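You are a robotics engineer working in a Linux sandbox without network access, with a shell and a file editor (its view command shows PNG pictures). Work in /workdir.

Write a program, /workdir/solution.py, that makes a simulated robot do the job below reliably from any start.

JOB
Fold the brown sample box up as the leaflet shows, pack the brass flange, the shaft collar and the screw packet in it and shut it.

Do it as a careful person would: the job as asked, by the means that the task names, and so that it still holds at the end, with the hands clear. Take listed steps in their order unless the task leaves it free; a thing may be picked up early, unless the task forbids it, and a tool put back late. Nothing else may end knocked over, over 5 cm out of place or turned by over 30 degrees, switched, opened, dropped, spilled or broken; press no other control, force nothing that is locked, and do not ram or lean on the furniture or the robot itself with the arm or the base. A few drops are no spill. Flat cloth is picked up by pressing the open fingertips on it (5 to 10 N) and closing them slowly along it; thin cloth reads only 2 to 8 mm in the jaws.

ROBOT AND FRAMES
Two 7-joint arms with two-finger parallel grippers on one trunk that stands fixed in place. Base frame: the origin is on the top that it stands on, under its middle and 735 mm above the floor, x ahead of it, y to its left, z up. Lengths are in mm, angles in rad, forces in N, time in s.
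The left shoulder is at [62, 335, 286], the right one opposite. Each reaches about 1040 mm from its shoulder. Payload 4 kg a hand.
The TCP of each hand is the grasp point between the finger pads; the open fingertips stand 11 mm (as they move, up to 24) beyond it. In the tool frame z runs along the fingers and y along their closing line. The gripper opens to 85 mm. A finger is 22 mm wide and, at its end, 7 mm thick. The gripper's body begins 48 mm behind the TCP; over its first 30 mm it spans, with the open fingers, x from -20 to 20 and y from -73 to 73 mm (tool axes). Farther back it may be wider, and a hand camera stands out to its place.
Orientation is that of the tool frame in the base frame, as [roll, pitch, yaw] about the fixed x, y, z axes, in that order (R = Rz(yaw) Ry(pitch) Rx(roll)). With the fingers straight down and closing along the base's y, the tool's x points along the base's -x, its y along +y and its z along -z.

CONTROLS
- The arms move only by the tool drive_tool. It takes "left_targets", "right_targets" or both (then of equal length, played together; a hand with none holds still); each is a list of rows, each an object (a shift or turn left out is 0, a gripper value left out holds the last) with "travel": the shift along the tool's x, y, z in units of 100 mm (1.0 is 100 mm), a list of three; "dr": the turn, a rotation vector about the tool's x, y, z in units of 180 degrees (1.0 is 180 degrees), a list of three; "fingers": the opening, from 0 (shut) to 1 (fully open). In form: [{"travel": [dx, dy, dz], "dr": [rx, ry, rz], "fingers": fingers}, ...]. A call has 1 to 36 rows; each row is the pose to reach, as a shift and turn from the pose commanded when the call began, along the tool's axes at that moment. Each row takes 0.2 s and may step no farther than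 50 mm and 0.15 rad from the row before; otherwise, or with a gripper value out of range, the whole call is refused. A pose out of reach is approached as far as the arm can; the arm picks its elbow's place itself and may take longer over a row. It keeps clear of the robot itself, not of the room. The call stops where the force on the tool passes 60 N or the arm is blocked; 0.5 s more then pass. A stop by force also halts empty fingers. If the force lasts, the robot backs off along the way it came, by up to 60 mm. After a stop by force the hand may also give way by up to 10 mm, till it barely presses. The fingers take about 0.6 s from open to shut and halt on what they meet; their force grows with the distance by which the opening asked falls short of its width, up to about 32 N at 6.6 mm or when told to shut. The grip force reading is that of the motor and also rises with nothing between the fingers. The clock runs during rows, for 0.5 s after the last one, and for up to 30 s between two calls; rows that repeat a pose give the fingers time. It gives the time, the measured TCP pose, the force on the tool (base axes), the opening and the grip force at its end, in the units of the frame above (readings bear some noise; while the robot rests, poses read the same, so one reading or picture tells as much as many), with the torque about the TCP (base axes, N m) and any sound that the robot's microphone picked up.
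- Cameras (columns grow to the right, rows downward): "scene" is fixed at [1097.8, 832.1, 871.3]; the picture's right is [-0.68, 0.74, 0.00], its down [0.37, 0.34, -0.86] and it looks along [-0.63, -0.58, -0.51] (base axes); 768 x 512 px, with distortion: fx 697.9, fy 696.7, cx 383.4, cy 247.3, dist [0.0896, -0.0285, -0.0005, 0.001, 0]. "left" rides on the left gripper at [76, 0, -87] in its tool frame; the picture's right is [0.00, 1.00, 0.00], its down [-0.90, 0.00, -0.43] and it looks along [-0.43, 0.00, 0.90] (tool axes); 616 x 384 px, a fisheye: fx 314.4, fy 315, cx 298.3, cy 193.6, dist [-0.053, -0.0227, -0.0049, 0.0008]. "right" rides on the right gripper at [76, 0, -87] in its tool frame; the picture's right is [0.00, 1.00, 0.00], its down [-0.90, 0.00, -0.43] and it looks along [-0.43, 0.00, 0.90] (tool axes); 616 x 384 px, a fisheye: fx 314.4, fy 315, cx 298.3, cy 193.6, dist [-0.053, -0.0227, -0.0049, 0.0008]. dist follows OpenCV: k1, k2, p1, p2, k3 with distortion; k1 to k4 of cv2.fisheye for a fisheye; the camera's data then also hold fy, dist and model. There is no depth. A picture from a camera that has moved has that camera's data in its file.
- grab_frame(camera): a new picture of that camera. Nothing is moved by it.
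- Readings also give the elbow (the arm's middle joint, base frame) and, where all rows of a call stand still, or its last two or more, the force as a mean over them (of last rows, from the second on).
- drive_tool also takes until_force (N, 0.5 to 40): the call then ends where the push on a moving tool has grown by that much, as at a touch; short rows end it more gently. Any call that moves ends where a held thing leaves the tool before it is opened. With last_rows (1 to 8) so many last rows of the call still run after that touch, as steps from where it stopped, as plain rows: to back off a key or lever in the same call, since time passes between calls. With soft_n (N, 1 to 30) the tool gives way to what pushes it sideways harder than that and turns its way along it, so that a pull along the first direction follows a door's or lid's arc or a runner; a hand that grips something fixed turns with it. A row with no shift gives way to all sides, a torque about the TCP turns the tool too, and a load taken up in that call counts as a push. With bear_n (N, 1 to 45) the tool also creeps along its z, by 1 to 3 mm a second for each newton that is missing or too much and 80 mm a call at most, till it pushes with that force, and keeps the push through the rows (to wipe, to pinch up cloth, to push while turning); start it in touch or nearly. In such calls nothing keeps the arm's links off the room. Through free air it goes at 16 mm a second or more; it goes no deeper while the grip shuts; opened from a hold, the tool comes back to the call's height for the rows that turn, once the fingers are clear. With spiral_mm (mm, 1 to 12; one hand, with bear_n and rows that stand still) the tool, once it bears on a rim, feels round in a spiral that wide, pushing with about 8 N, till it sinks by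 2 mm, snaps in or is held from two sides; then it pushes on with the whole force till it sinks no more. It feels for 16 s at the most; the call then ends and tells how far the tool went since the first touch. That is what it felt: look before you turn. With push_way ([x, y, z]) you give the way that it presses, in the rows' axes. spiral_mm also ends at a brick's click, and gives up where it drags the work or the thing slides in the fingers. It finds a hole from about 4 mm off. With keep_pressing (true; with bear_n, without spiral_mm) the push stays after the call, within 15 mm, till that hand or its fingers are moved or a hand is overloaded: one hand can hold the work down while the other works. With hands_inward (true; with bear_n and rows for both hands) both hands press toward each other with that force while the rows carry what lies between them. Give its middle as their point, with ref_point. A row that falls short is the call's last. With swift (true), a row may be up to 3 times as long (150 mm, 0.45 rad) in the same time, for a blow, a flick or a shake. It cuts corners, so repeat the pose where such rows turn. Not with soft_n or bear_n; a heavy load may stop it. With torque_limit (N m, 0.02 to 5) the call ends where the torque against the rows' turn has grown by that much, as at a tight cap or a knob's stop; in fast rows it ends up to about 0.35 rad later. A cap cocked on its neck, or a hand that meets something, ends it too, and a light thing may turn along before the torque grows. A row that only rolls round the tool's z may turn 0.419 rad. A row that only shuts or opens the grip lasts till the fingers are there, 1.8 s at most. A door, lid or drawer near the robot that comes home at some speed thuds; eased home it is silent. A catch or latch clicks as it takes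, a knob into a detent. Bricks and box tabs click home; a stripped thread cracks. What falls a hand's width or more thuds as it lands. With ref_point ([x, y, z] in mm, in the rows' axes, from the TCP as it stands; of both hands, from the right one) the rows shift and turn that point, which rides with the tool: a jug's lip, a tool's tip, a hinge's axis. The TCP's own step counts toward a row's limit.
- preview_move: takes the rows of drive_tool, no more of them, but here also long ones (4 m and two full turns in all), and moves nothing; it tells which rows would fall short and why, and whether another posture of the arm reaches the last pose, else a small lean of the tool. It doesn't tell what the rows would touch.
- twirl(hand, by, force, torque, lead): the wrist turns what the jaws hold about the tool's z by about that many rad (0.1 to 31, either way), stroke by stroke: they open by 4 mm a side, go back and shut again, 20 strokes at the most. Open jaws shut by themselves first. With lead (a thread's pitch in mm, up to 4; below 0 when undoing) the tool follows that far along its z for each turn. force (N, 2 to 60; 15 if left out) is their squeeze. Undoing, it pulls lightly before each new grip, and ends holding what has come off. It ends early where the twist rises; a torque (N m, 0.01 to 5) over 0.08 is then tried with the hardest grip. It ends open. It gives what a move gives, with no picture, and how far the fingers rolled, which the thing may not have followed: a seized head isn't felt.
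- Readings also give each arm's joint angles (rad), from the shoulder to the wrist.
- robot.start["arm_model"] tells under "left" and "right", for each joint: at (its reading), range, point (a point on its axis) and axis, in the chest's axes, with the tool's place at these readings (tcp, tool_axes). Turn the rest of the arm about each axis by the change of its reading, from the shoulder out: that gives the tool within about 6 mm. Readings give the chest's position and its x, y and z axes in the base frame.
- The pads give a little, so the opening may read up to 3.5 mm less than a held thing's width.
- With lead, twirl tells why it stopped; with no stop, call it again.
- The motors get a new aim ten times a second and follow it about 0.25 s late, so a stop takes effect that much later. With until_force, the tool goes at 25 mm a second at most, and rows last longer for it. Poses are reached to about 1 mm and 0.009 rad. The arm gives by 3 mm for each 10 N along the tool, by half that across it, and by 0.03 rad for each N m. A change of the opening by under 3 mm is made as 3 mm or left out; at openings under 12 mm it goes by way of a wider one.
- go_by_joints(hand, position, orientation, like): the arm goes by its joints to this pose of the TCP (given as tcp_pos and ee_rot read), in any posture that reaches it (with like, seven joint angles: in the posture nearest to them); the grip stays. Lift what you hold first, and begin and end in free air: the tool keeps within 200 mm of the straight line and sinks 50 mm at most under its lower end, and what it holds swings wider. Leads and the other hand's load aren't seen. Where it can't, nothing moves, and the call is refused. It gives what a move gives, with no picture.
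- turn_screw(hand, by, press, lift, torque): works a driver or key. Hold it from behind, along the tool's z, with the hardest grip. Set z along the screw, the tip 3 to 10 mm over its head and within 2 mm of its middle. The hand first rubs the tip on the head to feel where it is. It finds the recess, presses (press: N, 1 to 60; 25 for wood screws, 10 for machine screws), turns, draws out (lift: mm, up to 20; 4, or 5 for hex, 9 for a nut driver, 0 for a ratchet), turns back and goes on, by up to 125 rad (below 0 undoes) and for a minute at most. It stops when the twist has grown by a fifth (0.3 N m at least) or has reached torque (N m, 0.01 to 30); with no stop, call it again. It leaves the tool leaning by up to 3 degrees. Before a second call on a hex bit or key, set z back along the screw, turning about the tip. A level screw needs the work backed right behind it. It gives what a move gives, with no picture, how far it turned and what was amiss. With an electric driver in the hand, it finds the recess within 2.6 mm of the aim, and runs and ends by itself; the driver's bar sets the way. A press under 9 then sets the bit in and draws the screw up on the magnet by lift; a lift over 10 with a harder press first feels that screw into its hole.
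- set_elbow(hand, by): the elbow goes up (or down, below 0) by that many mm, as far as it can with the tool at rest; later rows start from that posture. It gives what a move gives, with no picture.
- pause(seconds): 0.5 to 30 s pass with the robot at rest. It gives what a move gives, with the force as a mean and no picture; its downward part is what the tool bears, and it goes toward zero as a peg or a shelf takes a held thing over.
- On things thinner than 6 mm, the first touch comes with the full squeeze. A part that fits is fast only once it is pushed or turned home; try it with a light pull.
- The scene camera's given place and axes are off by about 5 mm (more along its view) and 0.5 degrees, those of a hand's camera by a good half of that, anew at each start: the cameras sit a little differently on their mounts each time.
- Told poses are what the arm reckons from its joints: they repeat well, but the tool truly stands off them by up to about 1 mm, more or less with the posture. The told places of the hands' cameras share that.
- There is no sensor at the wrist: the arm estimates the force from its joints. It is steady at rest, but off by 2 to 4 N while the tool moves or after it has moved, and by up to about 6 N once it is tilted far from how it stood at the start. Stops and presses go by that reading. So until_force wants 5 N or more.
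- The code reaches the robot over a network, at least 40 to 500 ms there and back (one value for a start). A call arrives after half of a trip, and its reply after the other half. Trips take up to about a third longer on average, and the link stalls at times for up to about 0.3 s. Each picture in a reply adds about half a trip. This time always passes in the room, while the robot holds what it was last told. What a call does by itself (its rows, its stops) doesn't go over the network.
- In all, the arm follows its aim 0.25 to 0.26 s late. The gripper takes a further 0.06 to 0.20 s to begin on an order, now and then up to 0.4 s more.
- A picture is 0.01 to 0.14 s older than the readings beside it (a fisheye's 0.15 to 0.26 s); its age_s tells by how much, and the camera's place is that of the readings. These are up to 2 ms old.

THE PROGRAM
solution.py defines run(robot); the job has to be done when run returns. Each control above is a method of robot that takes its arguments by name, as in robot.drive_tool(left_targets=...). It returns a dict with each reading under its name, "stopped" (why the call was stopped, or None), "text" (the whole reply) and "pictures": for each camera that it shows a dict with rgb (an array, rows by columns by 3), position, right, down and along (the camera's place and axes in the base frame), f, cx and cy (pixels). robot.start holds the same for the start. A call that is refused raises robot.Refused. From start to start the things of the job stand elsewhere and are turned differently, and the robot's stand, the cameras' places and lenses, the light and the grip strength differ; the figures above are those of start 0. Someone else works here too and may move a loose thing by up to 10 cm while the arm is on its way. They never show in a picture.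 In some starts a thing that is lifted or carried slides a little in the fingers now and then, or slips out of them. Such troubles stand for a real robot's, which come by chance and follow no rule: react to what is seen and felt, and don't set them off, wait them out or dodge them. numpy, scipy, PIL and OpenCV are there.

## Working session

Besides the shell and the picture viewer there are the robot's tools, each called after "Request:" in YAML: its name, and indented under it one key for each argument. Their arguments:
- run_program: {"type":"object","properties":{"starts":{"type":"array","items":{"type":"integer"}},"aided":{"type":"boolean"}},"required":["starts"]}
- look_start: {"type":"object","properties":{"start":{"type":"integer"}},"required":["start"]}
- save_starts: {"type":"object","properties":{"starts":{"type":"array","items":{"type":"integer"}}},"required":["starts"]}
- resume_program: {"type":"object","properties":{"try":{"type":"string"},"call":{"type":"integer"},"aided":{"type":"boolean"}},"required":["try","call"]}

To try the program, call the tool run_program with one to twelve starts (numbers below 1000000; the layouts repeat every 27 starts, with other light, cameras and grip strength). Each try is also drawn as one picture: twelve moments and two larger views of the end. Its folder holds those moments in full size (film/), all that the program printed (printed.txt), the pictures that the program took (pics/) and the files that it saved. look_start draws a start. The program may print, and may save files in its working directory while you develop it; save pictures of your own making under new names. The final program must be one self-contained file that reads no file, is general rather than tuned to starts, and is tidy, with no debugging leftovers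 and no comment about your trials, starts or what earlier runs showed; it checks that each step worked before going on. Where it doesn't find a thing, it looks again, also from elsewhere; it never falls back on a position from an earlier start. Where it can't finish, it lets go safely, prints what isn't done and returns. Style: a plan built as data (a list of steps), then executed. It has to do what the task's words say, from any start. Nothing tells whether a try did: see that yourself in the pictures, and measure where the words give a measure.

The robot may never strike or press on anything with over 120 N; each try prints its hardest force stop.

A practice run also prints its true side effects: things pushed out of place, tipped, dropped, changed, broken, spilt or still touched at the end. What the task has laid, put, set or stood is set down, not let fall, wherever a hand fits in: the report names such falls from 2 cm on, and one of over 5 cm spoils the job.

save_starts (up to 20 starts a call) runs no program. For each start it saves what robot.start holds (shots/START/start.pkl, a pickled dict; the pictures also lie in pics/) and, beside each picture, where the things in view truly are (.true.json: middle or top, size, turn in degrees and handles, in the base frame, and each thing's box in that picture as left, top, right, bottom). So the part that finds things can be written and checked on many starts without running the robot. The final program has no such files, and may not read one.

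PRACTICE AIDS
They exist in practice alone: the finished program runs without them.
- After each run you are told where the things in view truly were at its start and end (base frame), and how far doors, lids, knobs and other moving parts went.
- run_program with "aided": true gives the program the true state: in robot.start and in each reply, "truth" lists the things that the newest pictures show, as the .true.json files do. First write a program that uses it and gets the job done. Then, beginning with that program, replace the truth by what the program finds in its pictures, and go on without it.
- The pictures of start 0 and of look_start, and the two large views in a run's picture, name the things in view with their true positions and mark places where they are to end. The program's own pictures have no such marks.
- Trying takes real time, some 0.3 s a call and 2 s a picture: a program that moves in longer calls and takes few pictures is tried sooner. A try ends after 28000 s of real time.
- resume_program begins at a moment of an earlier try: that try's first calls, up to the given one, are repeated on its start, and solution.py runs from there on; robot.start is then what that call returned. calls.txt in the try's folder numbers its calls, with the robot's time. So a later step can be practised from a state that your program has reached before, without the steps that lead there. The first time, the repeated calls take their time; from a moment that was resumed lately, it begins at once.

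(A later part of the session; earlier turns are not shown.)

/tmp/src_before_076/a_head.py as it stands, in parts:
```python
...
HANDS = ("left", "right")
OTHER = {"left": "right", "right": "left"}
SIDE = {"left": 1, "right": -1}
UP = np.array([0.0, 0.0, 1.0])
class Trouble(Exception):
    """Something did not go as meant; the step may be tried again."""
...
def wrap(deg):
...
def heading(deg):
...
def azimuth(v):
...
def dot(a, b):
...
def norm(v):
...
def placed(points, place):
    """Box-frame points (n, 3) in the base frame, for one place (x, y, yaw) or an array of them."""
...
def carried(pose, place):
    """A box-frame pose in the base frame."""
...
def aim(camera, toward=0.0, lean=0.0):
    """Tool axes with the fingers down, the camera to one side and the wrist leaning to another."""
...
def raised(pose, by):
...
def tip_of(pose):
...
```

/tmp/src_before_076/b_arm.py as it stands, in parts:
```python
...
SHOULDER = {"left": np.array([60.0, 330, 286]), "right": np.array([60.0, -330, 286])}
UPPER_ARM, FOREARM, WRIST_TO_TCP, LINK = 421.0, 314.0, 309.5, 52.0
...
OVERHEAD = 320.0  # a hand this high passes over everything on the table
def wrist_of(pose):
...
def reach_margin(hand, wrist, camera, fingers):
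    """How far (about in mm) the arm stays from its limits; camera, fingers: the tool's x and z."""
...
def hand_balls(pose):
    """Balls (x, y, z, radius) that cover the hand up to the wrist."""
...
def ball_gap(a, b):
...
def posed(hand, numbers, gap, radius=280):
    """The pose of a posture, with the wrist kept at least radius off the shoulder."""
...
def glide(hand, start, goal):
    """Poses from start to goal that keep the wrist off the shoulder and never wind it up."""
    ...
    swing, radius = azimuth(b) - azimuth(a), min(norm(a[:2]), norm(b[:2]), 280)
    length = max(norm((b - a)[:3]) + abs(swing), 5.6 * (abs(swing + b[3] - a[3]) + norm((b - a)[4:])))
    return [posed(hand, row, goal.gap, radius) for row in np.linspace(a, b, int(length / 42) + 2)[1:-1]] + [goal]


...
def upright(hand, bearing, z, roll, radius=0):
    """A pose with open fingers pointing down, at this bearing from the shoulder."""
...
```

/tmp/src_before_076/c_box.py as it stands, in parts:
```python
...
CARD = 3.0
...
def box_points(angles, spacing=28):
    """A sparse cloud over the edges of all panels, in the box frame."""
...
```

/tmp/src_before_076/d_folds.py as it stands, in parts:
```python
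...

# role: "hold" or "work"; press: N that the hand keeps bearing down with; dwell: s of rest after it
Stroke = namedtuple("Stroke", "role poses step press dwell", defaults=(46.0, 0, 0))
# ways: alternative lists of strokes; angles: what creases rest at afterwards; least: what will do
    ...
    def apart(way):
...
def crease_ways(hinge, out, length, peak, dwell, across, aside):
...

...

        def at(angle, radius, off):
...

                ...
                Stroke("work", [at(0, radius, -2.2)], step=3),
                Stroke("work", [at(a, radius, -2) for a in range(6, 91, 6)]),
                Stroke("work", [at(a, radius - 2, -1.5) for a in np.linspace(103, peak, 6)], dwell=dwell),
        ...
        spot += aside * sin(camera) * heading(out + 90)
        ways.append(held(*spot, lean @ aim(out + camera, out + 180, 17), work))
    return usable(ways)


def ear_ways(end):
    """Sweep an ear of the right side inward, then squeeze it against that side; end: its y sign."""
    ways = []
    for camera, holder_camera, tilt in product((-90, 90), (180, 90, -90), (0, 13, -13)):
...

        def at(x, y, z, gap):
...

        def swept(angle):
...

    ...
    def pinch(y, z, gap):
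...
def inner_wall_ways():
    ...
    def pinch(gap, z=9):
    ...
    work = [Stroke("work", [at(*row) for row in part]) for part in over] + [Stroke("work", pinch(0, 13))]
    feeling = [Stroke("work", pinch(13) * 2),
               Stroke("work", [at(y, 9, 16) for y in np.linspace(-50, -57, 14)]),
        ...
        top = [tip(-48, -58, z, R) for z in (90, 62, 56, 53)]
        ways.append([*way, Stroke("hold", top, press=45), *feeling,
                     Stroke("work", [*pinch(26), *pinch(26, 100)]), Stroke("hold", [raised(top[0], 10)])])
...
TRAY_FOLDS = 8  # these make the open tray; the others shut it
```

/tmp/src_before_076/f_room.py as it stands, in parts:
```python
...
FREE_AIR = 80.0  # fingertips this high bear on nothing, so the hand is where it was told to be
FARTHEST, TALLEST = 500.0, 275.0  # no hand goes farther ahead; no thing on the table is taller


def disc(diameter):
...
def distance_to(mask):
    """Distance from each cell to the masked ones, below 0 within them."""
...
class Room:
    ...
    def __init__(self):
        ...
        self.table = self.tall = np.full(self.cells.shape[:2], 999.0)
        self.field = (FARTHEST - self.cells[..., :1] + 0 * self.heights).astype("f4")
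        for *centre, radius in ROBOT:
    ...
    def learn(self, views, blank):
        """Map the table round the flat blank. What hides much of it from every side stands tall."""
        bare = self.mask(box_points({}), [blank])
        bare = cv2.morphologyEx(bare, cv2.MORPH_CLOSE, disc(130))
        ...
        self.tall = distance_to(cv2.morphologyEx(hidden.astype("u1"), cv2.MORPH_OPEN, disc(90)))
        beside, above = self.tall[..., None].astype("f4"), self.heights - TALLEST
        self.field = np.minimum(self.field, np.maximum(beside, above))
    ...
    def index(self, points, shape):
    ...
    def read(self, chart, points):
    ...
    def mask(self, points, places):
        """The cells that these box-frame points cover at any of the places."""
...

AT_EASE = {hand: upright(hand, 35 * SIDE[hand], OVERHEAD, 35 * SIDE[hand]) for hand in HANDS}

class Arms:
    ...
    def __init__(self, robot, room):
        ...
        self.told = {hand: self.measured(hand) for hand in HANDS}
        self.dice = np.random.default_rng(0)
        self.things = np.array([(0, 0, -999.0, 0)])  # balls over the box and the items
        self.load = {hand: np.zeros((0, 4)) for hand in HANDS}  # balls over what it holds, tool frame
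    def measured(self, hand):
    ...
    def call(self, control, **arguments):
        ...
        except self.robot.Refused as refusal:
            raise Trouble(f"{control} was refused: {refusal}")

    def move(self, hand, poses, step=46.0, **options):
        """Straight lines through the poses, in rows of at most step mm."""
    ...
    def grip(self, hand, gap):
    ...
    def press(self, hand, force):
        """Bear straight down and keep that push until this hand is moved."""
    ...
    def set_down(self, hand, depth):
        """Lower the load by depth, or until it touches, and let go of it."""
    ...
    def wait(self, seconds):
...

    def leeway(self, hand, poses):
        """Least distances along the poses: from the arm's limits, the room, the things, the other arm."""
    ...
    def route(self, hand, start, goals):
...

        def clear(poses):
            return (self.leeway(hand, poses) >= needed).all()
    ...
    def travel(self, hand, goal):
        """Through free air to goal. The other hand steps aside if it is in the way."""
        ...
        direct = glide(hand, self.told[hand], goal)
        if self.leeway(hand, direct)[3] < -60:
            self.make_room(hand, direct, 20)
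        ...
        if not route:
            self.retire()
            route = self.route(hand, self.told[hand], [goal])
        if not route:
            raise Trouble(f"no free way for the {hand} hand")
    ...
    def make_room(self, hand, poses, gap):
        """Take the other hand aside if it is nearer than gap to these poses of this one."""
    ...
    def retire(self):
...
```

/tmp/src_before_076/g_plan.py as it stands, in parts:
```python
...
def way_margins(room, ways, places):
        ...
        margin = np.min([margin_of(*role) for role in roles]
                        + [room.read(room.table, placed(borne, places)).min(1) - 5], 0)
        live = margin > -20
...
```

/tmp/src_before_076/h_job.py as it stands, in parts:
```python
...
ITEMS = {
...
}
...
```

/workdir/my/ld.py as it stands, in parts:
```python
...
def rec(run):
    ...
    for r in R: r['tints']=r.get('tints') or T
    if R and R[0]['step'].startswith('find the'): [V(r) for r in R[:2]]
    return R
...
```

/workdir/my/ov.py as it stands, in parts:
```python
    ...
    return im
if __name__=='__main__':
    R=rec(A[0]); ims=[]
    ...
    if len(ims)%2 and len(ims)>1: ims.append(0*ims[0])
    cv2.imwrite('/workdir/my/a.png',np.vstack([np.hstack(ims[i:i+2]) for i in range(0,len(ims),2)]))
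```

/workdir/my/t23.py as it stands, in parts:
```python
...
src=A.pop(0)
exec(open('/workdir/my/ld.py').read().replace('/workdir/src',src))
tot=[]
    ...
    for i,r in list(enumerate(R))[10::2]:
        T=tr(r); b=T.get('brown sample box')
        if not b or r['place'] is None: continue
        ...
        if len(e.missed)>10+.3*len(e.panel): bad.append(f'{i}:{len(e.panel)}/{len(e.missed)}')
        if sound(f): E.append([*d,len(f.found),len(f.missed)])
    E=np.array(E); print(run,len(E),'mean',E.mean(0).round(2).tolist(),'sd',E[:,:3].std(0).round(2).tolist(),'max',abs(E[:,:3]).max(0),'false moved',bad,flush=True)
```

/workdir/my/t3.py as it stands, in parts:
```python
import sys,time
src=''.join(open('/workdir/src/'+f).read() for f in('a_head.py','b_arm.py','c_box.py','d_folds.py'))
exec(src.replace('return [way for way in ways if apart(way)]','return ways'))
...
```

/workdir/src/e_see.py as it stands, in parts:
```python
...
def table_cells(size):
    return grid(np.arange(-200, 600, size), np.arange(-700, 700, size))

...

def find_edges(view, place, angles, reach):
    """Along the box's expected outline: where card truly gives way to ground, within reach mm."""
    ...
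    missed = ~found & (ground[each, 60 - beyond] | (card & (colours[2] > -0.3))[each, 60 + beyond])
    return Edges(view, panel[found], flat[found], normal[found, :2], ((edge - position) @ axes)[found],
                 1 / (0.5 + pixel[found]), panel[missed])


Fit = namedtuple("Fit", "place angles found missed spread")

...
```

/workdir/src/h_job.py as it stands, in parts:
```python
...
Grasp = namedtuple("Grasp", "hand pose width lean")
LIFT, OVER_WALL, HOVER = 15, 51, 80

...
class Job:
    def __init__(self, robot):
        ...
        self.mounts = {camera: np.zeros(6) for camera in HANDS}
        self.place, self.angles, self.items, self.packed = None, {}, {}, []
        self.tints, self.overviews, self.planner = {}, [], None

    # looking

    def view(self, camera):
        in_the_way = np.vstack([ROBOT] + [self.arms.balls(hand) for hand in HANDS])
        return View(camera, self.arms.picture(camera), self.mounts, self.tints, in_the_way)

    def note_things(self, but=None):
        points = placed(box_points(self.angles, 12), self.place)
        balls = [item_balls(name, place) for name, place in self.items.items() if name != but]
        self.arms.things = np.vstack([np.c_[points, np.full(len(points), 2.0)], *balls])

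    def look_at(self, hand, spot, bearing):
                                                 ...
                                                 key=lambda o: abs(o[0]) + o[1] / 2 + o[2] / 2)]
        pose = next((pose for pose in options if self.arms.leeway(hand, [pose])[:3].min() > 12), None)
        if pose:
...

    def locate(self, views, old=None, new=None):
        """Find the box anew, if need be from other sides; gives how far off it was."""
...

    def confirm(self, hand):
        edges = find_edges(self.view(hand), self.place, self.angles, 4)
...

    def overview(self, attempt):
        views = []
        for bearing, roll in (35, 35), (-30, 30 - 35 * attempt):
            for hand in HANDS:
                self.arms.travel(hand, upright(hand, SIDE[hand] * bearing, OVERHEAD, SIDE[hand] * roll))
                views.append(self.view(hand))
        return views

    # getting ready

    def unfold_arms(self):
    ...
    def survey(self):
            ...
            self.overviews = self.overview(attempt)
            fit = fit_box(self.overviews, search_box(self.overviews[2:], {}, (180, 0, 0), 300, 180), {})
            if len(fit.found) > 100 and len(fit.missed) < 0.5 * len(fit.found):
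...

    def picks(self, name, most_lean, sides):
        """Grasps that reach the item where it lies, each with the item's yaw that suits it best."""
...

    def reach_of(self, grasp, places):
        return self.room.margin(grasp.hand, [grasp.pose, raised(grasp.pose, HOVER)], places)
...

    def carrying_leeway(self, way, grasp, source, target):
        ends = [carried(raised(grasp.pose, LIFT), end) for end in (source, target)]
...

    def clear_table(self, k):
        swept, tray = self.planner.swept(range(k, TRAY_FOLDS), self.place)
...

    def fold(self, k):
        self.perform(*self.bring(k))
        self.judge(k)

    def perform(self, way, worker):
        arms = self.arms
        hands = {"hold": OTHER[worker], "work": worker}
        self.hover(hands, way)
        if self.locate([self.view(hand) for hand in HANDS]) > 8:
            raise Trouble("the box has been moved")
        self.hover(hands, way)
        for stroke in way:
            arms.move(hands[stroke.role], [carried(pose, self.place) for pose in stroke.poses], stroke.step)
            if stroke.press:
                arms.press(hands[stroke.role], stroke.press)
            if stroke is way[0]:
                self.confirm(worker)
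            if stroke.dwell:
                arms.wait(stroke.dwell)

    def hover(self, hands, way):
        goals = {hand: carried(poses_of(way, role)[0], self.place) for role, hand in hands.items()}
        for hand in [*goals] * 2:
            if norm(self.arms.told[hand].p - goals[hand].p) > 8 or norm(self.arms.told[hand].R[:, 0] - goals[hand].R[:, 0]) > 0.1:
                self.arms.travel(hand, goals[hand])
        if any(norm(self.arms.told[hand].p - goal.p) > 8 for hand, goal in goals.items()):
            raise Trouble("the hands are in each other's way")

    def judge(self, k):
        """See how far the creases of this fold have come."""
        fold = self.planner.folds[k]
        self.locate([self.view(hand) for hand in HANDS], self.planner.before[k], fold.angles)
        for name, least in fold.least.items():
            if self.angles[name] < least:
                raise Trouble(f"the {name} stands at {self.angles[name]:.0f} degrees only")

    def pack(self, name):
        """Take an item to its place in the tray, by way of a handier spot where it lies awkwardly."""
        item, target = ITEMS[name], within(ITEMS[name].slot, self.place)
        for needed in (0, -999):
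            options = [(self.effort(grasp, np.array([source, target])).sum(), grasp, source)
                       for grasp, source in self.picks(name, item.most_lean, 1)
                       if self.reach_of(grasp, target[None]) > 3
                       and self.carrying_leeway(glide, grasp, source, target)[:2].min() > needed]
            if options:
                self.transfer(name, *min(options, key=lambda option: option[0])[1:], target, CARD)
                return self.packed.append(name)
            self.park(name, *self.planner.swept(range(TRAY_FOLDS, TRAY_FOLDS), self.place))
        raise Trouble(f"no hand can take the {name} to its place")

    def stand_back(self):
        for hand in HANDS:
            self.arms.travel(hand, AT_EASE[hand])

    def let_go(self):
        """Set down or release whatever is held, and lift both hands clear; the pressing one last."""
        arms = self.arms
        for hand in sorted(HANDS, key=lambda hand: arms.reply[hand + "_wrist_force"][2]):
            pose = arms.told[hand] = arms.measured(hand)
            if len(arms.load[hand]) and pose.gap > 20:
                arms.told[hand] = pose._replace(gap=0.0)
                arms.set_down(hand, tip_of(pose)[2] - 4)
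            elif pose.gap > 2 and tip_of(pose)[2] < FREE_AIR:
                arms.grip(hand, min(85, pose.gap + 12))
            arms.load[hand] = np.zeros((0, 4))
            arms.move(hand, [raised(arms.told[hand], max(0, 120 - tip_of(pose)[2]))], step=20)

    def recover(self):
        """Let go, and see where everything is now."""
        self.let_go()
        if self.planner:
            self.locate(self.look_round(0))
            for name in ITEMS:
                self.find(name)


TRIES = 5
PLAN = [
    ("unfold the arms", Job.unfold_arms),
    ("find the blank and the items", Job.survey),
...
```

```bash
cd /workdir; cat > my/t24.py <<'EOF'
# draw found (green) / missed (red) outline points at the true place
import sys; B=sys.argv[1:]; sys.argv=sys.argv[:1]+['x']
exec(open('/workdir/my/ov.py').read().split("if __name__")[0])
import inspect
src=open('/workdir/src/e_see.py').read(); s=src[src.index('def find_edges'):src.index('Fit = namedtuple')]
exec(s.replace('def find_edges','def dbg').replace('return Edges(','return spot,edge,found,missed\n    Edges('))
ims=[]
for a in B:
    run,i=a.split(':'); r=rec(run)[int(i)]; T=tr(r); b=T['brown sample box']; v=V(r)
    place=np.r_[b['centre'][:2],b['yaw']]; ang={**r['angles'],**{n:t['now'] for n,t in T.items() if 'now' in t and n in r['angles']}}
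    f=fit_box([v],place+(2,-2,.5),ang); print(a,r['step'],f.place-place,len(f.found),len(f.missed),'%.2f'%f.spread)
    spot,edge,found,missed=dbg(v,f.place,f.angles,4); im=cv2.resize(bgr(r),None,fx=1.5,fy=1.5)
    for P,c in((edge[found],(0,255,0)),(spot[missed],(0,0,255))):
        for q in proj(v,P)[0]: cv2.circle(im,tuple(((q+.5)*1.5-.5).round().astype(int)),1,c,-1)
    cv2.putText(im,a,(8,24),0,.7,(0,255,255),2); ims.append(im)
if len(ims)%2: ims.append(0*ims[0])
cv2.imwrite('/workdir/my/a.png',np.vstack([np.hstack(ims[i:i+2]) for i in range(0,len(ims),2)]))
EOF
sed -i 's/        if sound(f): E.append/        if sound(f) and abs(d).max()>3: bad.append(f"({i} {d})")\n        if sound(f): E.append/' my/t23.py; python my/t23.py /workdir/src 071_start{40,46}
```

```text
071_start40 60 mean [0.23, -1.05, -0.25, 136.4, 3.87] sd [1.02, 1.3, 0.26] max [2.5 4.6 0.9] false moved ['(70 [ 1.8 -4.3 -0.1])', '(80 [ 1.7 -3.6 -0.3])', '(88 [-0.9 -3.3 -0.3])', '(90 [ 1.5 -4.6  0.1])', '(98 [ 2.1 -3.7  0.1])']
071_start46 57 mean [-0.36, -1.59, -0.07, 135.4, 2.84] sd [1.24, 1.36, 0.31] max [2.3 5.1 0.8] false moved ['(42 [-1.  -4.  -0.7])', '(80 [-2.2 -3.  -0.8])', '(82 [ 1.1 -5.1 -0.4])', '(84 [ 1.5 -3.4 -0.5])', '(86 [ 0.  -3.3 -0.4])', '(88 [-0.1 -3.6 -0.5])', '(92 [-1.1 -3.5 -0.7])', '(94 [ 0.2 -4.3 -0.4])', '(104 [ 1.4 -3.9  0.2])', '(140 [-2.3 -3.4 -0.2])']
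```

```bash
cd /workdir; python my/t24.py 071_start40:70 071_start46:82 071_start46:42 071_start49:64; for s in 40 46; do grep "  cal" runs/071_start$s/log.txt; done
```

```text
071_start40:70 fold the inner wall [ 1.8 -4.3 -0.1] 139 1 0.41
071_start46:82 fold the inner wall [ 1.1 -5.1 -0.4] 136 2 0.40
071_start46:42 fold the right back ear [-1.  -4.  -0.7] 119 3 0.48
071_start49:64 fold the inner wall [ 1.6 -7.3  0.4] 24 27 4.63
  cal [193.5  43.6  74.5] err [ 0.5 -0.4 -0.5]  368/1/0.21 128/3/0.47 68/1/0.90 215/0/0.28 185/2/0.34 1308/6/0.21 [4.54, -2.35, -0.94, -0.1, 0.37, -0.16] [-1.79, -1.79, -0.86, 0.18, -0.08, -0.18]
  cal [  82.3 -190.1   94.9] err [ 0.3 -0.1 -0.1]  258/61/0.24 12/0/14.91 107/1/0.56 76/1/0.57 202/0/0.29 1063/0/0.23 [-2.05, -2.67, 7.64, 0.02, -0.12, 0.18] [-0.27, -0.75, -1.2, 0.08, 0.16, 0.15]
```

View /workdir/my/a.png

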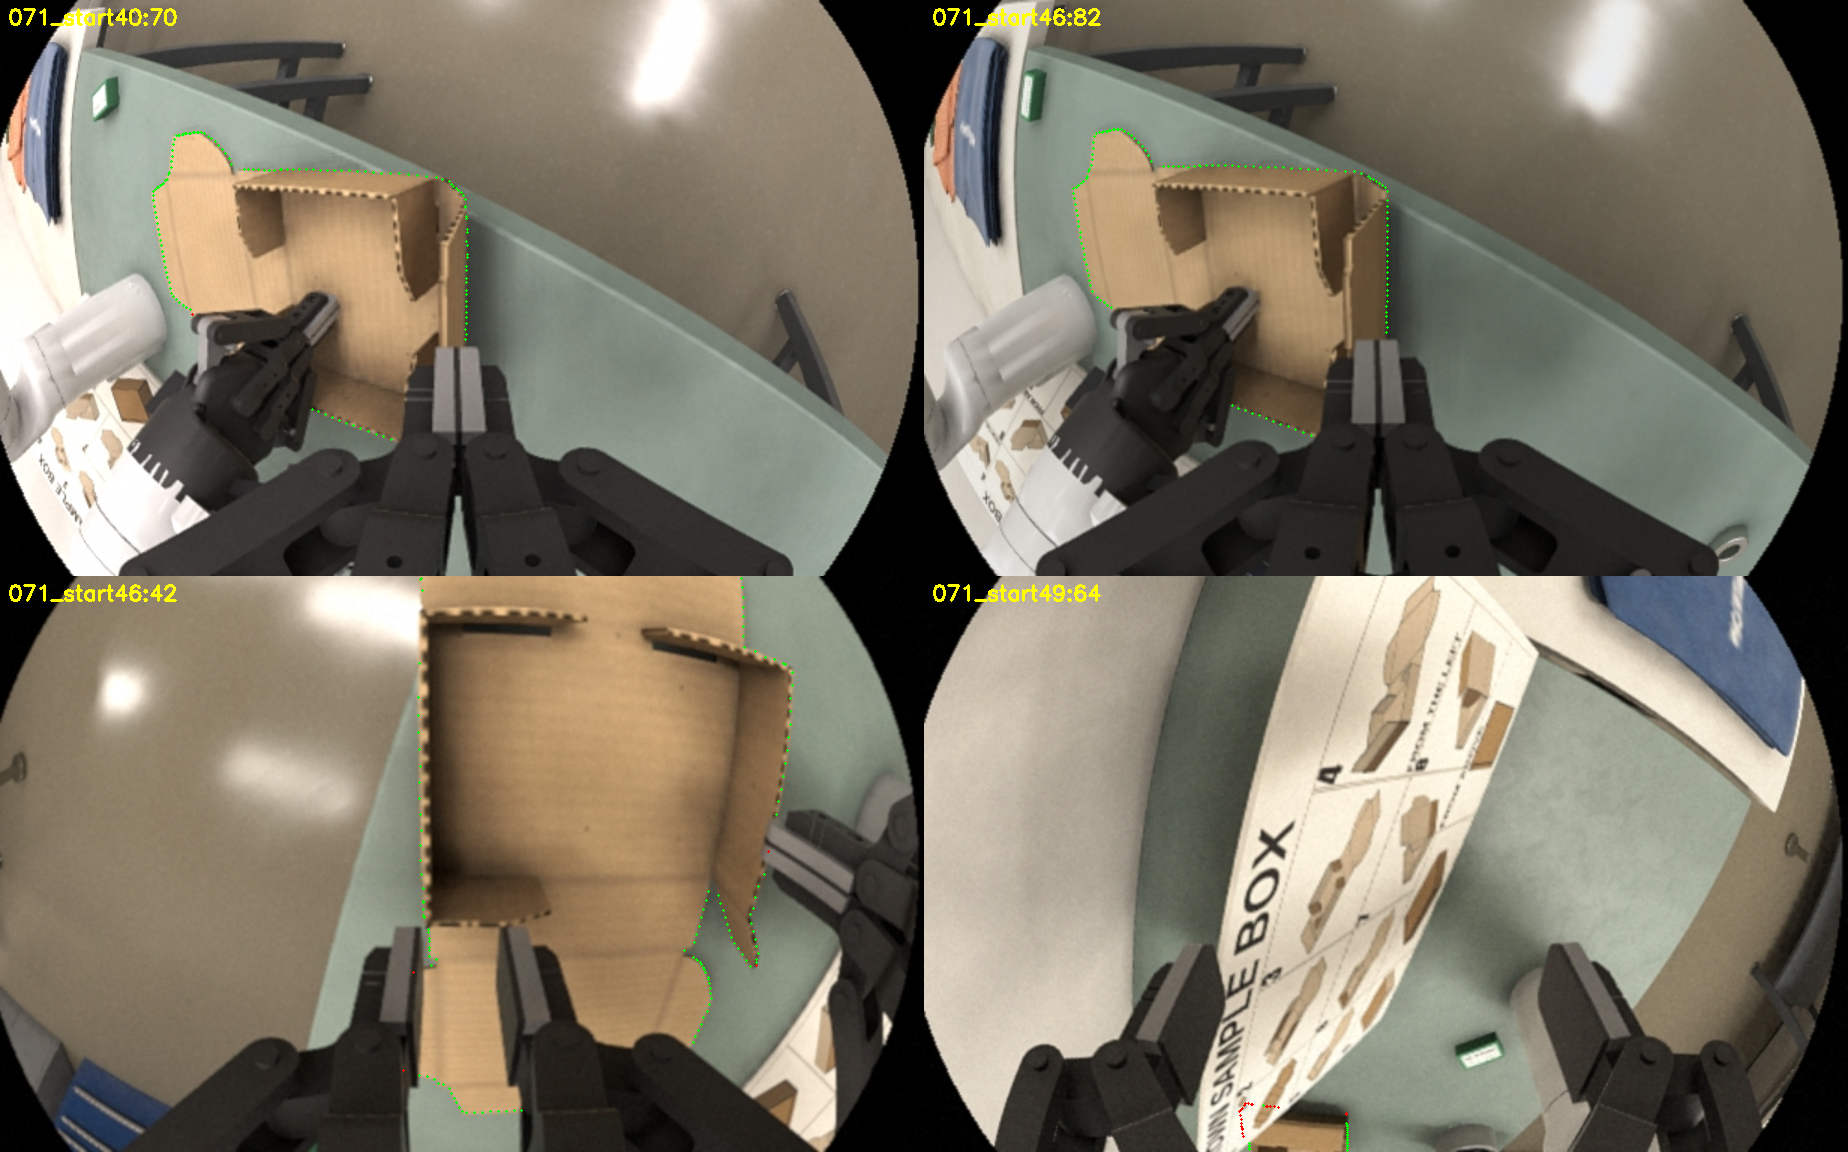

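```bash
cd /workdir; cat > my/t25.py <<'EOF'
# recalibrate, then two-view fits against the truth
import sys; A=sys.argv[1:]; sys.argv=sys.argv[:1]
src=A.pop(0)
exec(open('/workdir/my/ld.py').read().replace('/workdir/src',src))
ALL=[]
for run in A:
    R=rec(run); M={c:np.zeros(6) for c in HANDS}; T={}
    cal=[r for r in R if r['step'].startswith('check')][:4]; ov=[r for r in R if r['step'].startswith('find the')][:4]
    for r in ov: T.update(tr(r))
    b=T['brown sample box']; p=np.r_[b['centre'][:2],b['yaw']]+0.
    fit_box([V(r,M) for r in cal+ov],p,{},(10,5,3,3),HANDS); E=[]
    for r,r2 in zip(R,R[1:]):
        if not(r['step'].startswith('fold') and r2['call']==r['call']+1 and r['camera']=='left'): continue
        T={**tr(r),**tr(r2)}; b=T.get('brown sample box')
        if not b: continue
        place=np.r_[b['centre'][:2],b['yaw']]; ang={**r['angles'],**{n:t['now'] for n,t in T.items() if 'now' in t and abs(t['now'])>3}}
        f=fit_box([V(r,M),V(r2,M)],place+(2,-2,.5),ang); d=np.r_[f.place[:2]-place[:2],wrap(f.place[2]-place[2])]
        if sound(f): E.append([*d,len(f.found),len(f.missed)])
    E=np.array(E); ALL+=list(E); print(run,len(E),'mean',E.mean(0).round(2).tolist(),'sd',E[:,:3].std(0).round(2).tolist(),'max',abs(E[:,:3]).max(0),flush=True)
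print('rms',np.sqrt((np.array(ALL)[:,:3]**2).mean(0)).round(2).tolist(),len(ALL))
EOF
cp -r src /tmp/src_b; python - <<'EOF'
def sub(f,a,b):
    s=open(f).read(); assert s.count(a)==1,(f,a,s.count(a)); open(f,'w').write(s.replace(a,b))
f='/workdir/src/e_see.py'
sub(f,'''    return Edges(view, panel[found], flat[found], normal[found, :2], ((edge - position) @ axes)[found],
                 1 / (0.5 + pixel[found]), panel[missed])''','''    blur = pixel * np.hypot(1, dot(edge - position, normal) / position[2])
    return Edges(view, panel[found], flat[found], normal[found, :2], ((edge - position) @ axes)[found],
                 1 / (0.4 + blur[found]), panel[missed])''')
EOF
(python my/t25.py /tmp/src_before_076 071_start{29,40,43,45,46,49} > /tmp/o1 &  python my/t25.py /workdir/src 071_start{29,40,43,45,46,49} > /tmp/o2; wait); cat /tmp/o1 /tmp/o2
```

```text
071_start29 15 mean [-0.13, -0.3, -0.14, 291.93, 0.4] sd [0.33, 0.45, 0.17] max [0.8 1.1 0.4]
071_start40 36 mean [0.07, -1.03, -0.21, 221.81, 5.81] sd [0.75, 0.74, 0.28] max [2.  2.9 0.7]
071_start43 16 mean [0.41, -0.1, 0.03, 163.25, 1.38] sd [0.42, 0.64, 0.26] max [1.  1.1 0.5]
071_start45 18 mean [-1.26, 1.04, -0.05, 287.28, 2.94] sd [0.95, 0.67, 0.35] max [2.8 2.1 0.6]
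071_start46 31 mean [-0.52, -1.44, -0.1, 215.1, 5.42] sd [1.05, 0.91, 0.34] max [2.8 3.2 0.7]
071_start49 29 mean [0.48, 0.12, -0.13, 271.72, 1.0] sd [0.5, 0.8, 0.27] max [1.5 2.  0.9]
rms [0.94, 1.19, 0.32] 145
071_start29 15 mean [-0.11, -0.33, -0.14, 292.93, 4.8] sd [0.33, 0.5, 0.17] max [0.7 1.3 0.4]
071_start40 36 mean [0.18, -0.91, -0.12, 252.22, 6.42] sd [0.66, 0.76, 0.27] max [2.  3.  0.6]
071_start43 16 mean [0.37, 0.18, 0.15, 257.56, 5.12] sd [0.48, 0.94, 0.24] max [1.2 2.2 0.6]
071_start45 18 mean [-1.15, 0.88, -0.02, 293.39, 6.89] sd [0.86, 0.85, 0.35] max [2.6 2.1 0.5]
071_start46 32 mean [-0.45, -1.3, -0.01, 254.0, 5.78] sd [0.85, 0.94, 0.31] max [1.9 3.3 0.7]
071_start49 29 mean [0.47, 0.13, -0.12, 275.97, 5.86] sd [0.46, 0.8, 0.3] max [1.3 2.1 1. ]
rms [0.84, 1.17, 0.3] 146
```

```bash
cd /workdir; grep -v "mine sync" runs/071_start40/log.txt | sed "s/[{}',]//g; s/: /=/g; s/  */ /g" | grep -B7 -A6 "SHORT 207" | cut -c1-200; grep -c "SHORT\|JOINTS" runs/071*/log.txt | tr '\n' ' '; grep -h "JOINTS\|SHORT" runs/071*/log.txt | cut -c1-150 | head -30
```

```text
 TROUBLE 192 the box has been moved
 loc 199 v57 [263. 41.4 19.4] err [-0. -1.6 -0.6] moved 1.2 290/2/0.20
 find 201 v58 flange [ 206. -172. 0.] err [ 4. -1.] 
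 find 203 v59 collar [ 32. -204. 0.] err [-1. -1.] 
 find 205 v60 packet [299.5 438.5 30.3] err [-0.5 -0.5] 0.2564411163330078
fold the front wall [call 205 t=450 real=557]
 way 205 1 right margin 44
 SHORT 207 right hand out of reach approached as far as the arm can=row 18 (row 18=joint 4 at its end (1 is at the shoulder); short by 9.0 mm and 0.052 rad)
 JOINTS 207 right [0.44 -0.32 -0.29 2.53 -0.28 1.01 0.52]
 SHORT 208 right hand out of reach approached as far as the arm can=row 1 (row 1=joint 4 at its end (1 is at the shoulder); short by 25.0 mm and 0.14 rad)
 JOINTS 208 right [0.44 -0.32 -0.3 2.53 -0.27 1.01 0.51]
 SHORT 209 right hand out of reach approached as far as the arm can=row 1 (row 1=the arm would meet the robots body; short by 23.0 mm and 0.14 rad)
 JOINTS 209 right [0.44 -0.32 -0.3 2.53 -0.27 1.01 0.51]
 loc 218 v64 [262.7 41.7 19.5] err [-0.3 -1.3 -0.5] moved 0.5 123/35/0.38 293/0/0.20
runs/071_start27/log.txt:0 runs/071_start29/log.txt:1 runs/071_start39/log.txt:0 runs/071_start40/log.txt:6 runs/071_start43/log.txt:0 runs/071_start45/log.txt:1 runs/071_start46/log.txt:0 runs/071_start49/log.txt:3    JOINTS 144 left [0.05, 0.2, 1.32, 1.73, -0.19, 1.36, -0.7]
   SHORT 207 right hand out of reach, approached as far as the arm can: row 18 (row 18: joint 4 at its end (1 is at the shoulder); short by 9.0 mm and
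   JOINTS 207 right [0.44, -0.32, -0.29, 2.53, -0.28, 1.01, 0.52]
   SHORT 208 right hand out of reach, approached as far as the arm can: row 1 (row 1: joint 4 at its end (1 is at the shoulder); short by 25.0 mm and 
   JOINTS 208 right [0.44, -0.32, -0.3, 2.53, -0.27, 1.01, 0.51]
   SHORT 209 right hand out of reach, approached as far as the arm can: row 1 (row 1: the arm would meet the robot's body; short by 23.0 mm and 0.14 r
   JOINTS 209 right [0.44, -0.32, -0.3, 2.53, -0.27, 1.01, 0.51]
   JOINTS 396 right [-0.07, 0.6, 1.38, 2.38, -0.84, 0.83, -0.55]
   JOINTS 5 left [-0.63, 0.56, -1.56, 1.61, 0.57, 1.52, 2.19]
   JOINTS 6 left [-0.7, 0.55, -1.61, 1.68, 0.55, 1.49, 2.18]
   JOINTS 271 right [0.53, 0.26, 1.45, 1.73, -0.27, 1.38, -0.25]
```

```bash
cd /workdir; cat > my/p.py <<'EOF'
def sub(f,a,b):
    f='/workdir/src/'+f; s=open(f).read(); assert s.count(a)==1,(f,a[:60],s.count(a)); open(f,'w').write(s.replace(a,b))
def between(f,a,z,b):
    f='/workdir/src/'+f; s=open(f).read(); assert s.count(a)==1,(f,a,s.count(a)); i=s.index(a); j=s.index(z,i); open(f,'w').write(s[:i]+b+s[j:])
EOF
python - <<'EOF'
exec(open('/workdir/my/p.py').read())
sub('b_arm.py','''    length = max(norm((b - a)[:3])''','''    if abs(swing) > 120:
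        midway = posed(hand, np.r_[heading(azimuth(a) + swing / 2)[:2], (a + b)[2:] / 2], goal.gap, radius)
        return glide(hand, start, midway) + glide(hand, midway, goal)
    length = max(norm((b - a)[:3])''')

f='d_folds.py'
sub(f,'''# role: "hold" or "work"; press: N that the hand keeps bearing down with; dwell: s of rest after it
Stroke = namedtuple("Stroke", "role poses step press dwell", defaults=(46.0, 0, 0))''','''# role: "hold" or "work"; press: N that the hand keeps bearing down with; dwell: s of rest after it;
# seeks_slots: left out once both tabs have clicked home
Stroke = namedtuple("Stroke", "role poses step press dwell seeks_slots", defaults=(46.0, 0, 0, False))''')
sub(f,'''                Stroke("work", [at(a, radius, -2) for a in range(6, 91, 6)]),''','''                Stroke("work", [at(a, radius - np.interp(a, (0, 12, 24, 48), (0, 2, 2, 0)), -2)
                                for a in range(6, 91, 6)]),''')
sub(f,'''lean @ aim(out + camera, out + 180, 17), work))''','''lean @ aim(out + camera, out + 180, 17), work, force=38))''')
between(f,'    feeling = [Stroke','    ways = []','''    feeling = [Stroke("work", poses, seeks_slots=True)
               for poses in (pinch(13) * 2, [at(y, 9, 16) for y in np.linspace(-50, -57, 14)],
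                             *map(pinch, (0, 12, 0, 14)))]
''')
sub(f,'Stroke("hold", top, press=45)','Stroke("hold", top, press=42)')

f='f_room.py'
sub(f,'''FARTHEST, TALLEST = 500.0, 275.0  # no hand goes farther ahead; no thing on the table is taller
''','''REARMOST, FARTHEST = -230.0, 500.0  # the hands stay between these, as a wall may stand beyond either
TALLEST = 275.0  # no thing on the table is taller
''')
sub(f,'''        self.field = (FARTHEST - self.cells[..., :1] + 0 * self.heights).astype("f4")''','''        ahead = (self.cells[..., :1] + 0 * self.heights).astype("f4")
        self.field = np.minimum(FARTHEST - ahead, ahead - REARMOST)''')
between(f,'        bare = self.mask(box_points({}), [blank])','        beside, above','''        def filled(corners):
            return cv2.fillConvexPoly(np.zeros_like(seen), corners.round().astype("i4"), 1)

        seen = np.max([cv2.morphologyEx(is_table(view.colours(self.cells)).astype("u1"), cv2.MORPH_OPEN, disc(25))
                       for view in views], 0)
        bare = seen | cv2.morphologyEx(self.mask(box_points({}), [blank]), cv2.MORPH_CLOSE, disc(130))
        labels = ndimage.label(bare)[0]
        top = np.argwhere(seen & (labels == self.read(labels, placed([(0, 0, 0)], blank))))[:, ::-1].astype("f4")
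        self.table = -distance_to(filled(cv2.convexHull(top)))
        hidden = filled(cv2.boxPoints(cv2.minAreaRect(top))) & (bare == 0) & (self.field[..., 0] > 25)
        self.tall = distance_to(hidden & (distance_to(cv2.morphologyEx(hidden, cv2.MORPH_OPEN, disc(90))) < 20))
''')
sub('e_see.py','np.arange(-200, 600, size)','np.arange(-250, 550, size)')
sub(f,'''AT_EASE = {hand''','''REACH, ROOM, EDGE, THINGS, ARM = range(5)  # the kinds of leeway
AT_EASE = {hand''')
sub(f,'''        self.dice = np.random.default_rng(0)
''','''        self.dice, self.clicks = np.random.default_rng(0), 0
''')
sub(f,'''            raise Trouble(f"{control} was refused: {refusal}")
''','''            raise Trouble(f"{control} was refused: {refusal}")
        self.clicks += "".join(re.findall("heard.*", self.reply["text"])).count("click")
''')
between(f,'    def leeway(self','        def clear(poses)','''    def leeway(self, hand, poses, loaded=False):
        """Least distances along the poses, one for each kind of leeway; only a load minds the table's edge."""
        balls = np.vstack([self.balls(hand, pose) for pose in poses])
        frames = np.array([(wrist_of(pose), pose.R[:, 0], pose.R[:, 2]) for pose in poses])
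        low = balls[balls[:, 2] <= max(balls[:, 2].min(), self.things[:, 2].max() + 60)]
        off_base = balls[norm(balls[:, :2] - SHOULDER[hand][:2]) > 130 * (balls[:, 3] == LINK)]
        edge = self.room.read(self.room.table, np.array([tip_of(pose) for pose in poses])).min() - 15
        return np.array([reach_margin(hand, *frames.swapaxes(0, 1)).min(),
                         (self.room.read(self.room.field, off_base) - off_base[:, 3]).min(),
                         edge if loaded or len(self.load[hand]) else 999,
                         ball_gap(low, self.things), ball_gap(balls, self.balls(OTHER[hand]))])

    def route(self, hand, start, goals, edge=8):
        """Poses to one of the goals that are as clear of everything as the ends are, or None.

        Where the straight way is barred, trees of paths grow from both ends until they meet.
        """
        needed = np.min([self.leeway(hand, [start]), self.leeway(hand, goals), (6, 12, edge, 10, 20)], 0) - 2
        if self.leeway(hand, goals)[ARM] < -5:
            return None

''')
sub(f,'self.leeway(hand, direct)[3] < -60','self.leeway(hand, direct)[ARM] < -60')
sub(f,'''            self.retire()
            route = self.route(hand, self.told[hand], [goal])
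''','''            self.retire()
            route = self.route(hand, self.told[hand], [goal], edge=-200)
''')
sub('g_plan.py','room.read(room.table, placed(borne, places)).min(1) - 5]','room.read(room.table, placed(borne, places)).min(1) - 8]')

f='h_job.py'
between(f,'        self.place, self.angles, self.items, self.packed','    # looking','''        self.tints, self.overviews, self.planner = {}, [], None
        self.place, self.angles = None, {}
        self.bending = {}, {}  # angles before and after a fold whose outcome has not been seen yet
        self.items, self.packed = {}, {}  # places in the base frame; places in the box frame
        self.in_hand = None  # the item being moved, until it is seen where it should be

''')
sub(f,'''        balls = [item_balls(name, place) for name, place in self.items.items() if name != but]
''','''        self.items.update({name: within(slot, self.place) for name, slot in self.packed.items()})
        balls = [item_balls(name, place) for name, place in self.items.items() if name != but]
''')
sub(f,'self.arms.leeway(hand, [pose])[:3].min() > 12','self.arms.leeway(hand, [pose])[:ARM].min() > 12')
between(f,'    def locate(self','    def confirm','''    def locate(self, views):
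        """Find the box anew, if need be from other sides; gives how far off it was."""
        fit = fit_fold(views, self.place, self.angles, *self.bending)
        for attempt in range(4):
            if sound(fit):
                moved, self.place, self.angles = apart(fit.place, self.place), fit.place, fit.angles
                self.bending = {}, {}
                self.note_things()
                return moved
            views = self.look_round(attempt)
            place = search_box(views, fit.angles, self.place, 120, 40)
            fit = fit_fold(views, place, self.angles, *self.bending)
        raise Trouble("the box is not to be seen")

''')
between(f,'    def overview(self','    # getting ready','''    def overview(self, attempt):
        """Views from high up: first over the middle, then from ahead of and beside each arm."""
        views = []
        for bearing, roll in (-30, 30), (35, 35), (95, 0):
            for hand in HANDS:
                self.arms.travel(hand, upright(hand, SIDE[hand] * bearing, OVERHEAD, SIDE[hand] * (roll - 25 * attempt)))
                views.append(self.view(hand))
        return views

''')
sub(f,'search_box(self.overviews[2:], {}','search_box(self.overviews[:2], {}')
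between(f,'    def picks(self','    def reach_of','''    def pick_margins(self, name, grasp, places):
        self.note_things(but=name)
        margins, things = self.reach_of(grasp, places), self.arms.things[self.arms.things[:, 2] > 6]
        for i in np.flatnonzero(margins > 0):
            margins[i] = min(margins[i], ball_gap(hand_balls(carried(grasp.pose, places[i])), things) + 8)
        return margins

    def picks(self, name, most_lean, sides):
        """Grasps that reach the item where it lies, each with the item's yaw that suits it best."""
        item, (x, y, yaw) = ITEMS[name], self.items[name]
        places = np.array([(x, y, yaw + a) for a in range(0, 360, 180 if len(item.widths) > 1 else 15)])
        for grasp in grasps(item, most_lean, sides):
            margins = self.pick_margins(name, grasp, places)
            if margins.max() > 5:
                yield grasp, places[np.argmax(margins)]

    def take(self, name, grasp, source):
        arms, hand, before = self.arms, grasp.hand, self.items[name]
        arms.travel(hand, carried(raised(grasp.pose, HOVER), source))
        found = self.find(name, [self.view(hand)])
        source = np.r_[found[:2], source[2] + wrap(2 * (found[2] - before[2])) / 2]
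        if norm((found - before)[:2]) > 25 or self.pick_margins(name, grasp, source[None]) < 2:
            raise Trouble(f"the {name} has been moved")
        arms.travel(hand, carried(raised(grasp.pose, HOVER), source))
        self.in_hand = name
        arms.move(hand, [carried(raised(grasp.pose, z), source) for z in (30, 12, 4, 0)])
        if not -6 < arms.grip(hand, 0) - grasp.width < 4:
            raise Trouble(f"the {name} is not rightly in the fingers")
        pose, balls = arms.told[hand], item_balls(name, source)
        arms.load[hand] = np.c_[(balls[:, :3] - pose.p) @ pose.R, balls[:, 3]]
        arms.move(hand, [raised(pose, LIFT)])

    def approach_tray(self, hand, down):
        """Bring the load next to a side or the back of the tray, just over the table."""
        arms = self.arms
        stops = [down._replace(p=down.p + heading(self.place[2] + a) * r + UP * (LIFT - CARD))
                 for a, r in product(range(-20, 201, 20), (80, 110, 140, 170))]
        for stop in sorted(stops, key=lambda stop: norm(stop.p - arms.told[hand].p) + 2 * norm(stop.p - down.p)):
            over = glide(hand, raised(stop, OVER_WALL - LIFT), raised(down, OVER_WALL - CARD))
            if arms.leeway(hand, [stop])[:ARM].min() > 10 and arms.leeway(hand, over)[:THINGS].min() > 0:
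                arms.make_room(hand, [stop, *over], 20)
                return arms.travel(hand, stop)
        raise Trouble("there is no way to the tray")

    def lift_in(self, hand, down):
        """Lift the load only as much as the wall asks, and only once the box is seen to be there."""
        arms = self.arms
        up, over = raised(arms.told[hand], OVER_WALL - LIFT), raised(down, OVER_WALL - CARD)
        self.confirm(hand)
        arms.move(hand, [up, up, *glide(hand, up, over)])
        self.confirm(hand)
        arms.move(hand, [raised(down, 20), raised(down, LIFT)])

    def transfer(self, name, grasp, source, target, floor):
        arms, hand = self.arms, grasp.hand
        down, from_tray = carried(raised(grasp.pose, floor), target)._replace(gap=0.0), self.in_tray(name)
        self.take(name, grasp, source)
        try:
            if not floor:
                arms.travel(hand, raised(down, LIFT))
            else:
                if not from_tray:
                    self.approach_tray(hand, down)
                self.lift_in(hand, down)
        finally:
            self.items[name] = np.r_[tip_of(arms.told[hand])[:2], target[2]]
        if arms.measured(hand).gap < grasp.width - 8:
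            raise Trouble(f"the {name} has slipped out")
        arms.set_down(hand, LIFT + 0.5)
        arms.move(hand, [raised(arms.told[hand], HOVER)])
        arms.grip(hand, grasp.pose.gap)
        self.find(name, [self.view(hand)])
        self.in_hand = None

    def in_box(self, name):
        """An item's place in the box frame."""
        x, y, yaw = self.items[name]
        return np.r_[in_box_frame(np.array([x, y, 0]), self.place)[:2], yaw - self.place[2]]

    def in_tray(self, name):
        return bool(self.angles.get("inner wall")) and (np.abs(self.in_box(name)[:2]) < (65, 50)).all()

''')
between(f,'    def carrying_leeway','    def clear_table','''    def can_carry(self, way, grasp, source, target, least=5):
        ends = [carried(raised(grasp.pose, LIFT), end) for end in (source, target)]
        return self.arms.leeway(grasp.hand, way(grasp.hand, *ends), True) > least

    def park(self, name, swept, tray):
        """Move an item to a spot that the box will not cover and from which it can go into the tray."""
        item, slot = ITEMS[name], within(ITEMS[name].slot, tray)
        free = (swept > item.radius + 28) & (self.room.table > 45) & (self.room.field[..., 2] > 55)
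        for other in set(self.items) - {name}:
            free &= norm(self.room.cells[..., :2] - self.items[other][:2]) > 90
        cells = self.room.cells[::4, ::4][free[::4, ::4]]
        spots = (cells[:, None] + np.outer(np.arange(0, 360, 30), UP)).reshape(-1, 3)
        packing = list(grasps(item, item.most_lean, 1))
        efforts = np.array([self.effort(grasp, spots) + self.effort(grasp, slot[None]) for grasp in packing])
        later = (efforts.min(0) + norm(spots[:, :2] - tray[:2]) / 3
                 + shortfall((self.room.read(swept, spots) - item.radius) / 3))
        options = []
        for grasp, source in self.picks(name, 50, 2):
            cost = (self.effort(grasp, source[None]) + norm(spots[:, :2] - source[:2]) / 2
                    + self.effort(grasp, spots) + later)
            options += [(cost[i], grasp, source, i) for i in np.argsort(cost)[:180:3]]
        if not options:
            raise Trouble(f"the {name} is out of reach")

        def with_detours(option):
            cost, grasp, source, i = option
            barred = (not self.can_carry(way, grasp, source, spots[i])[:ARM].all() for way in (glide, over_the_top))
            onward = self.can_carry(glide, packing[np.argmin(efforts[:, i])], spots[i], slot, 0)[:THINGS].all()
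            return cost + 400 * sum(takewhile(bool, barred)) + 400 * (not onward)

        _, grasp, source, i = min(sorted(options, key=lambda option: option[0])[:300], key=with_detours)
        self.transfer(name, grasp, source, spots[i], 0)
        if norm((self.items[name] - spots[i])[:2]) > 12:
            raise Trouble(f"the {name} did not arrive")

''')
between(f,'    def fold(self, k)','    def hover','''    def fold(self, k):
        """Make fold k, unless it is seen to be made already."""
        fold = self.planner.folds[k]

        def lacking():
            return [name for name, least in fold.least.items() if self.angles.get(name, 0) < least]

        if lacking():
            way, worker = self.bring(k)
            hands = {"hold": OTHER[worker], "work": worker}
            self.hover(hands, way)
            if self.locate([self.view(hand) for hand in HANDS]) > 8:
                raise Trouble("the box has been moved")
            self.hover(hands, way)
            self.perform(hands, way[:1])
            self.confirm(worker)
            self.bending = self.planner.before[k], fold.angles
            self.perform(hands, way[1:])
            self.locate([self.view(hand) for hand in HANDS])
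        for name in lacking():
            raise Trouble(f"the {name} stands at {self.angles[name]:.0f} degrees only")

    def perform(self, hands, strokes):
        arms = self.arms
        arms.clicks = 0
        for stroke in strokes:
            if not (stroke.seeks_slots and arms.clicks >= 2):
                arms.move(hands[stroke.role], [carried(pose, self.place) for pose in stroke.poses], stroke.step)
            if stroke.press:
                arms.press(hands[stroke.role], stroke.press)
            if stroke.dwell:
                arms.wait(stroke.dwell)

''')
between(f,'    def judge(self','    def stand_back','''    def pack(self, name):
        """Take an item to its slot in the tray and see that it lies there."""
        def off_slot():
            return norm((self.in_box(name) - ITEMS[name].slot)[:2])

        if off_slot() > 12 and self.put_in(name):
            self.locate([self.view(hand) for hand in HANDS])
            if off_slot() > 12:
                raise Trouble(f"the {name} is not where it belongs")
        self.packed[name] = self.in_box(name)

    def put_in(self, name):
        """Move an item into its slot, by way of a handier spot where it lies awkwardly.

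        Gives False for an item that lies elsewhere in the tray and cannot be taken hold of there.
        """
        item = ITEMS[name]
        if max(self.reach_of(grasp, within(item.slot, self.place)[None]) for grasp in grasps(item, 20, 1)) < 5:
            self.bring(TRAY_FOLDS - 1)
        target = within(item.slot, self.place)
        for least in (0, -999):
            options = [(self.effort(grasp, np.array([source, target])).sum(), grasp, source)
                       for grasp, source in self.picks(name, item.most_lean, 1)
                       if self.reach_of(grasp, target[None]) > 3
                       and self.can_carry(glide, grasp, source, target, least)[:THINGS].all()]
            if options:
                self.transfer(name, *min(options, key=lambda option: option[0])[1:], target, CARD)
                return True
            if self.in_tray(name):
                return False
            self.park(name, *self.planner.swept(range(TRAY_FOLDS, TRAY_FOLDS), self.place))
        raise Trouble(f"no hand can take the {name} to its place")

''')
between(f,'    def recover(self','PLAN = [','''    def recover(self):
        """Let go, and see where the box and the item last handled are now."""
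        self.let_go()
        if self.planner:
            self.locate(self.look_round(0))
        if self.in_hand:
            self.find(self.in_hand)
            self.in_hand = None


TRIES = 8
''')
sub(f,'LIFT, OVER_WALL, HOVER = 15, 51, 80','LIFT, OVER_WALL, HOVER = 15, 49, 80')
EOF
grep -n "\[:3\]\|\[3\]\|\[:2\]\.min" src/f_room.py src/h_job.py | grep -i leeway
```

```text
(no output)
```

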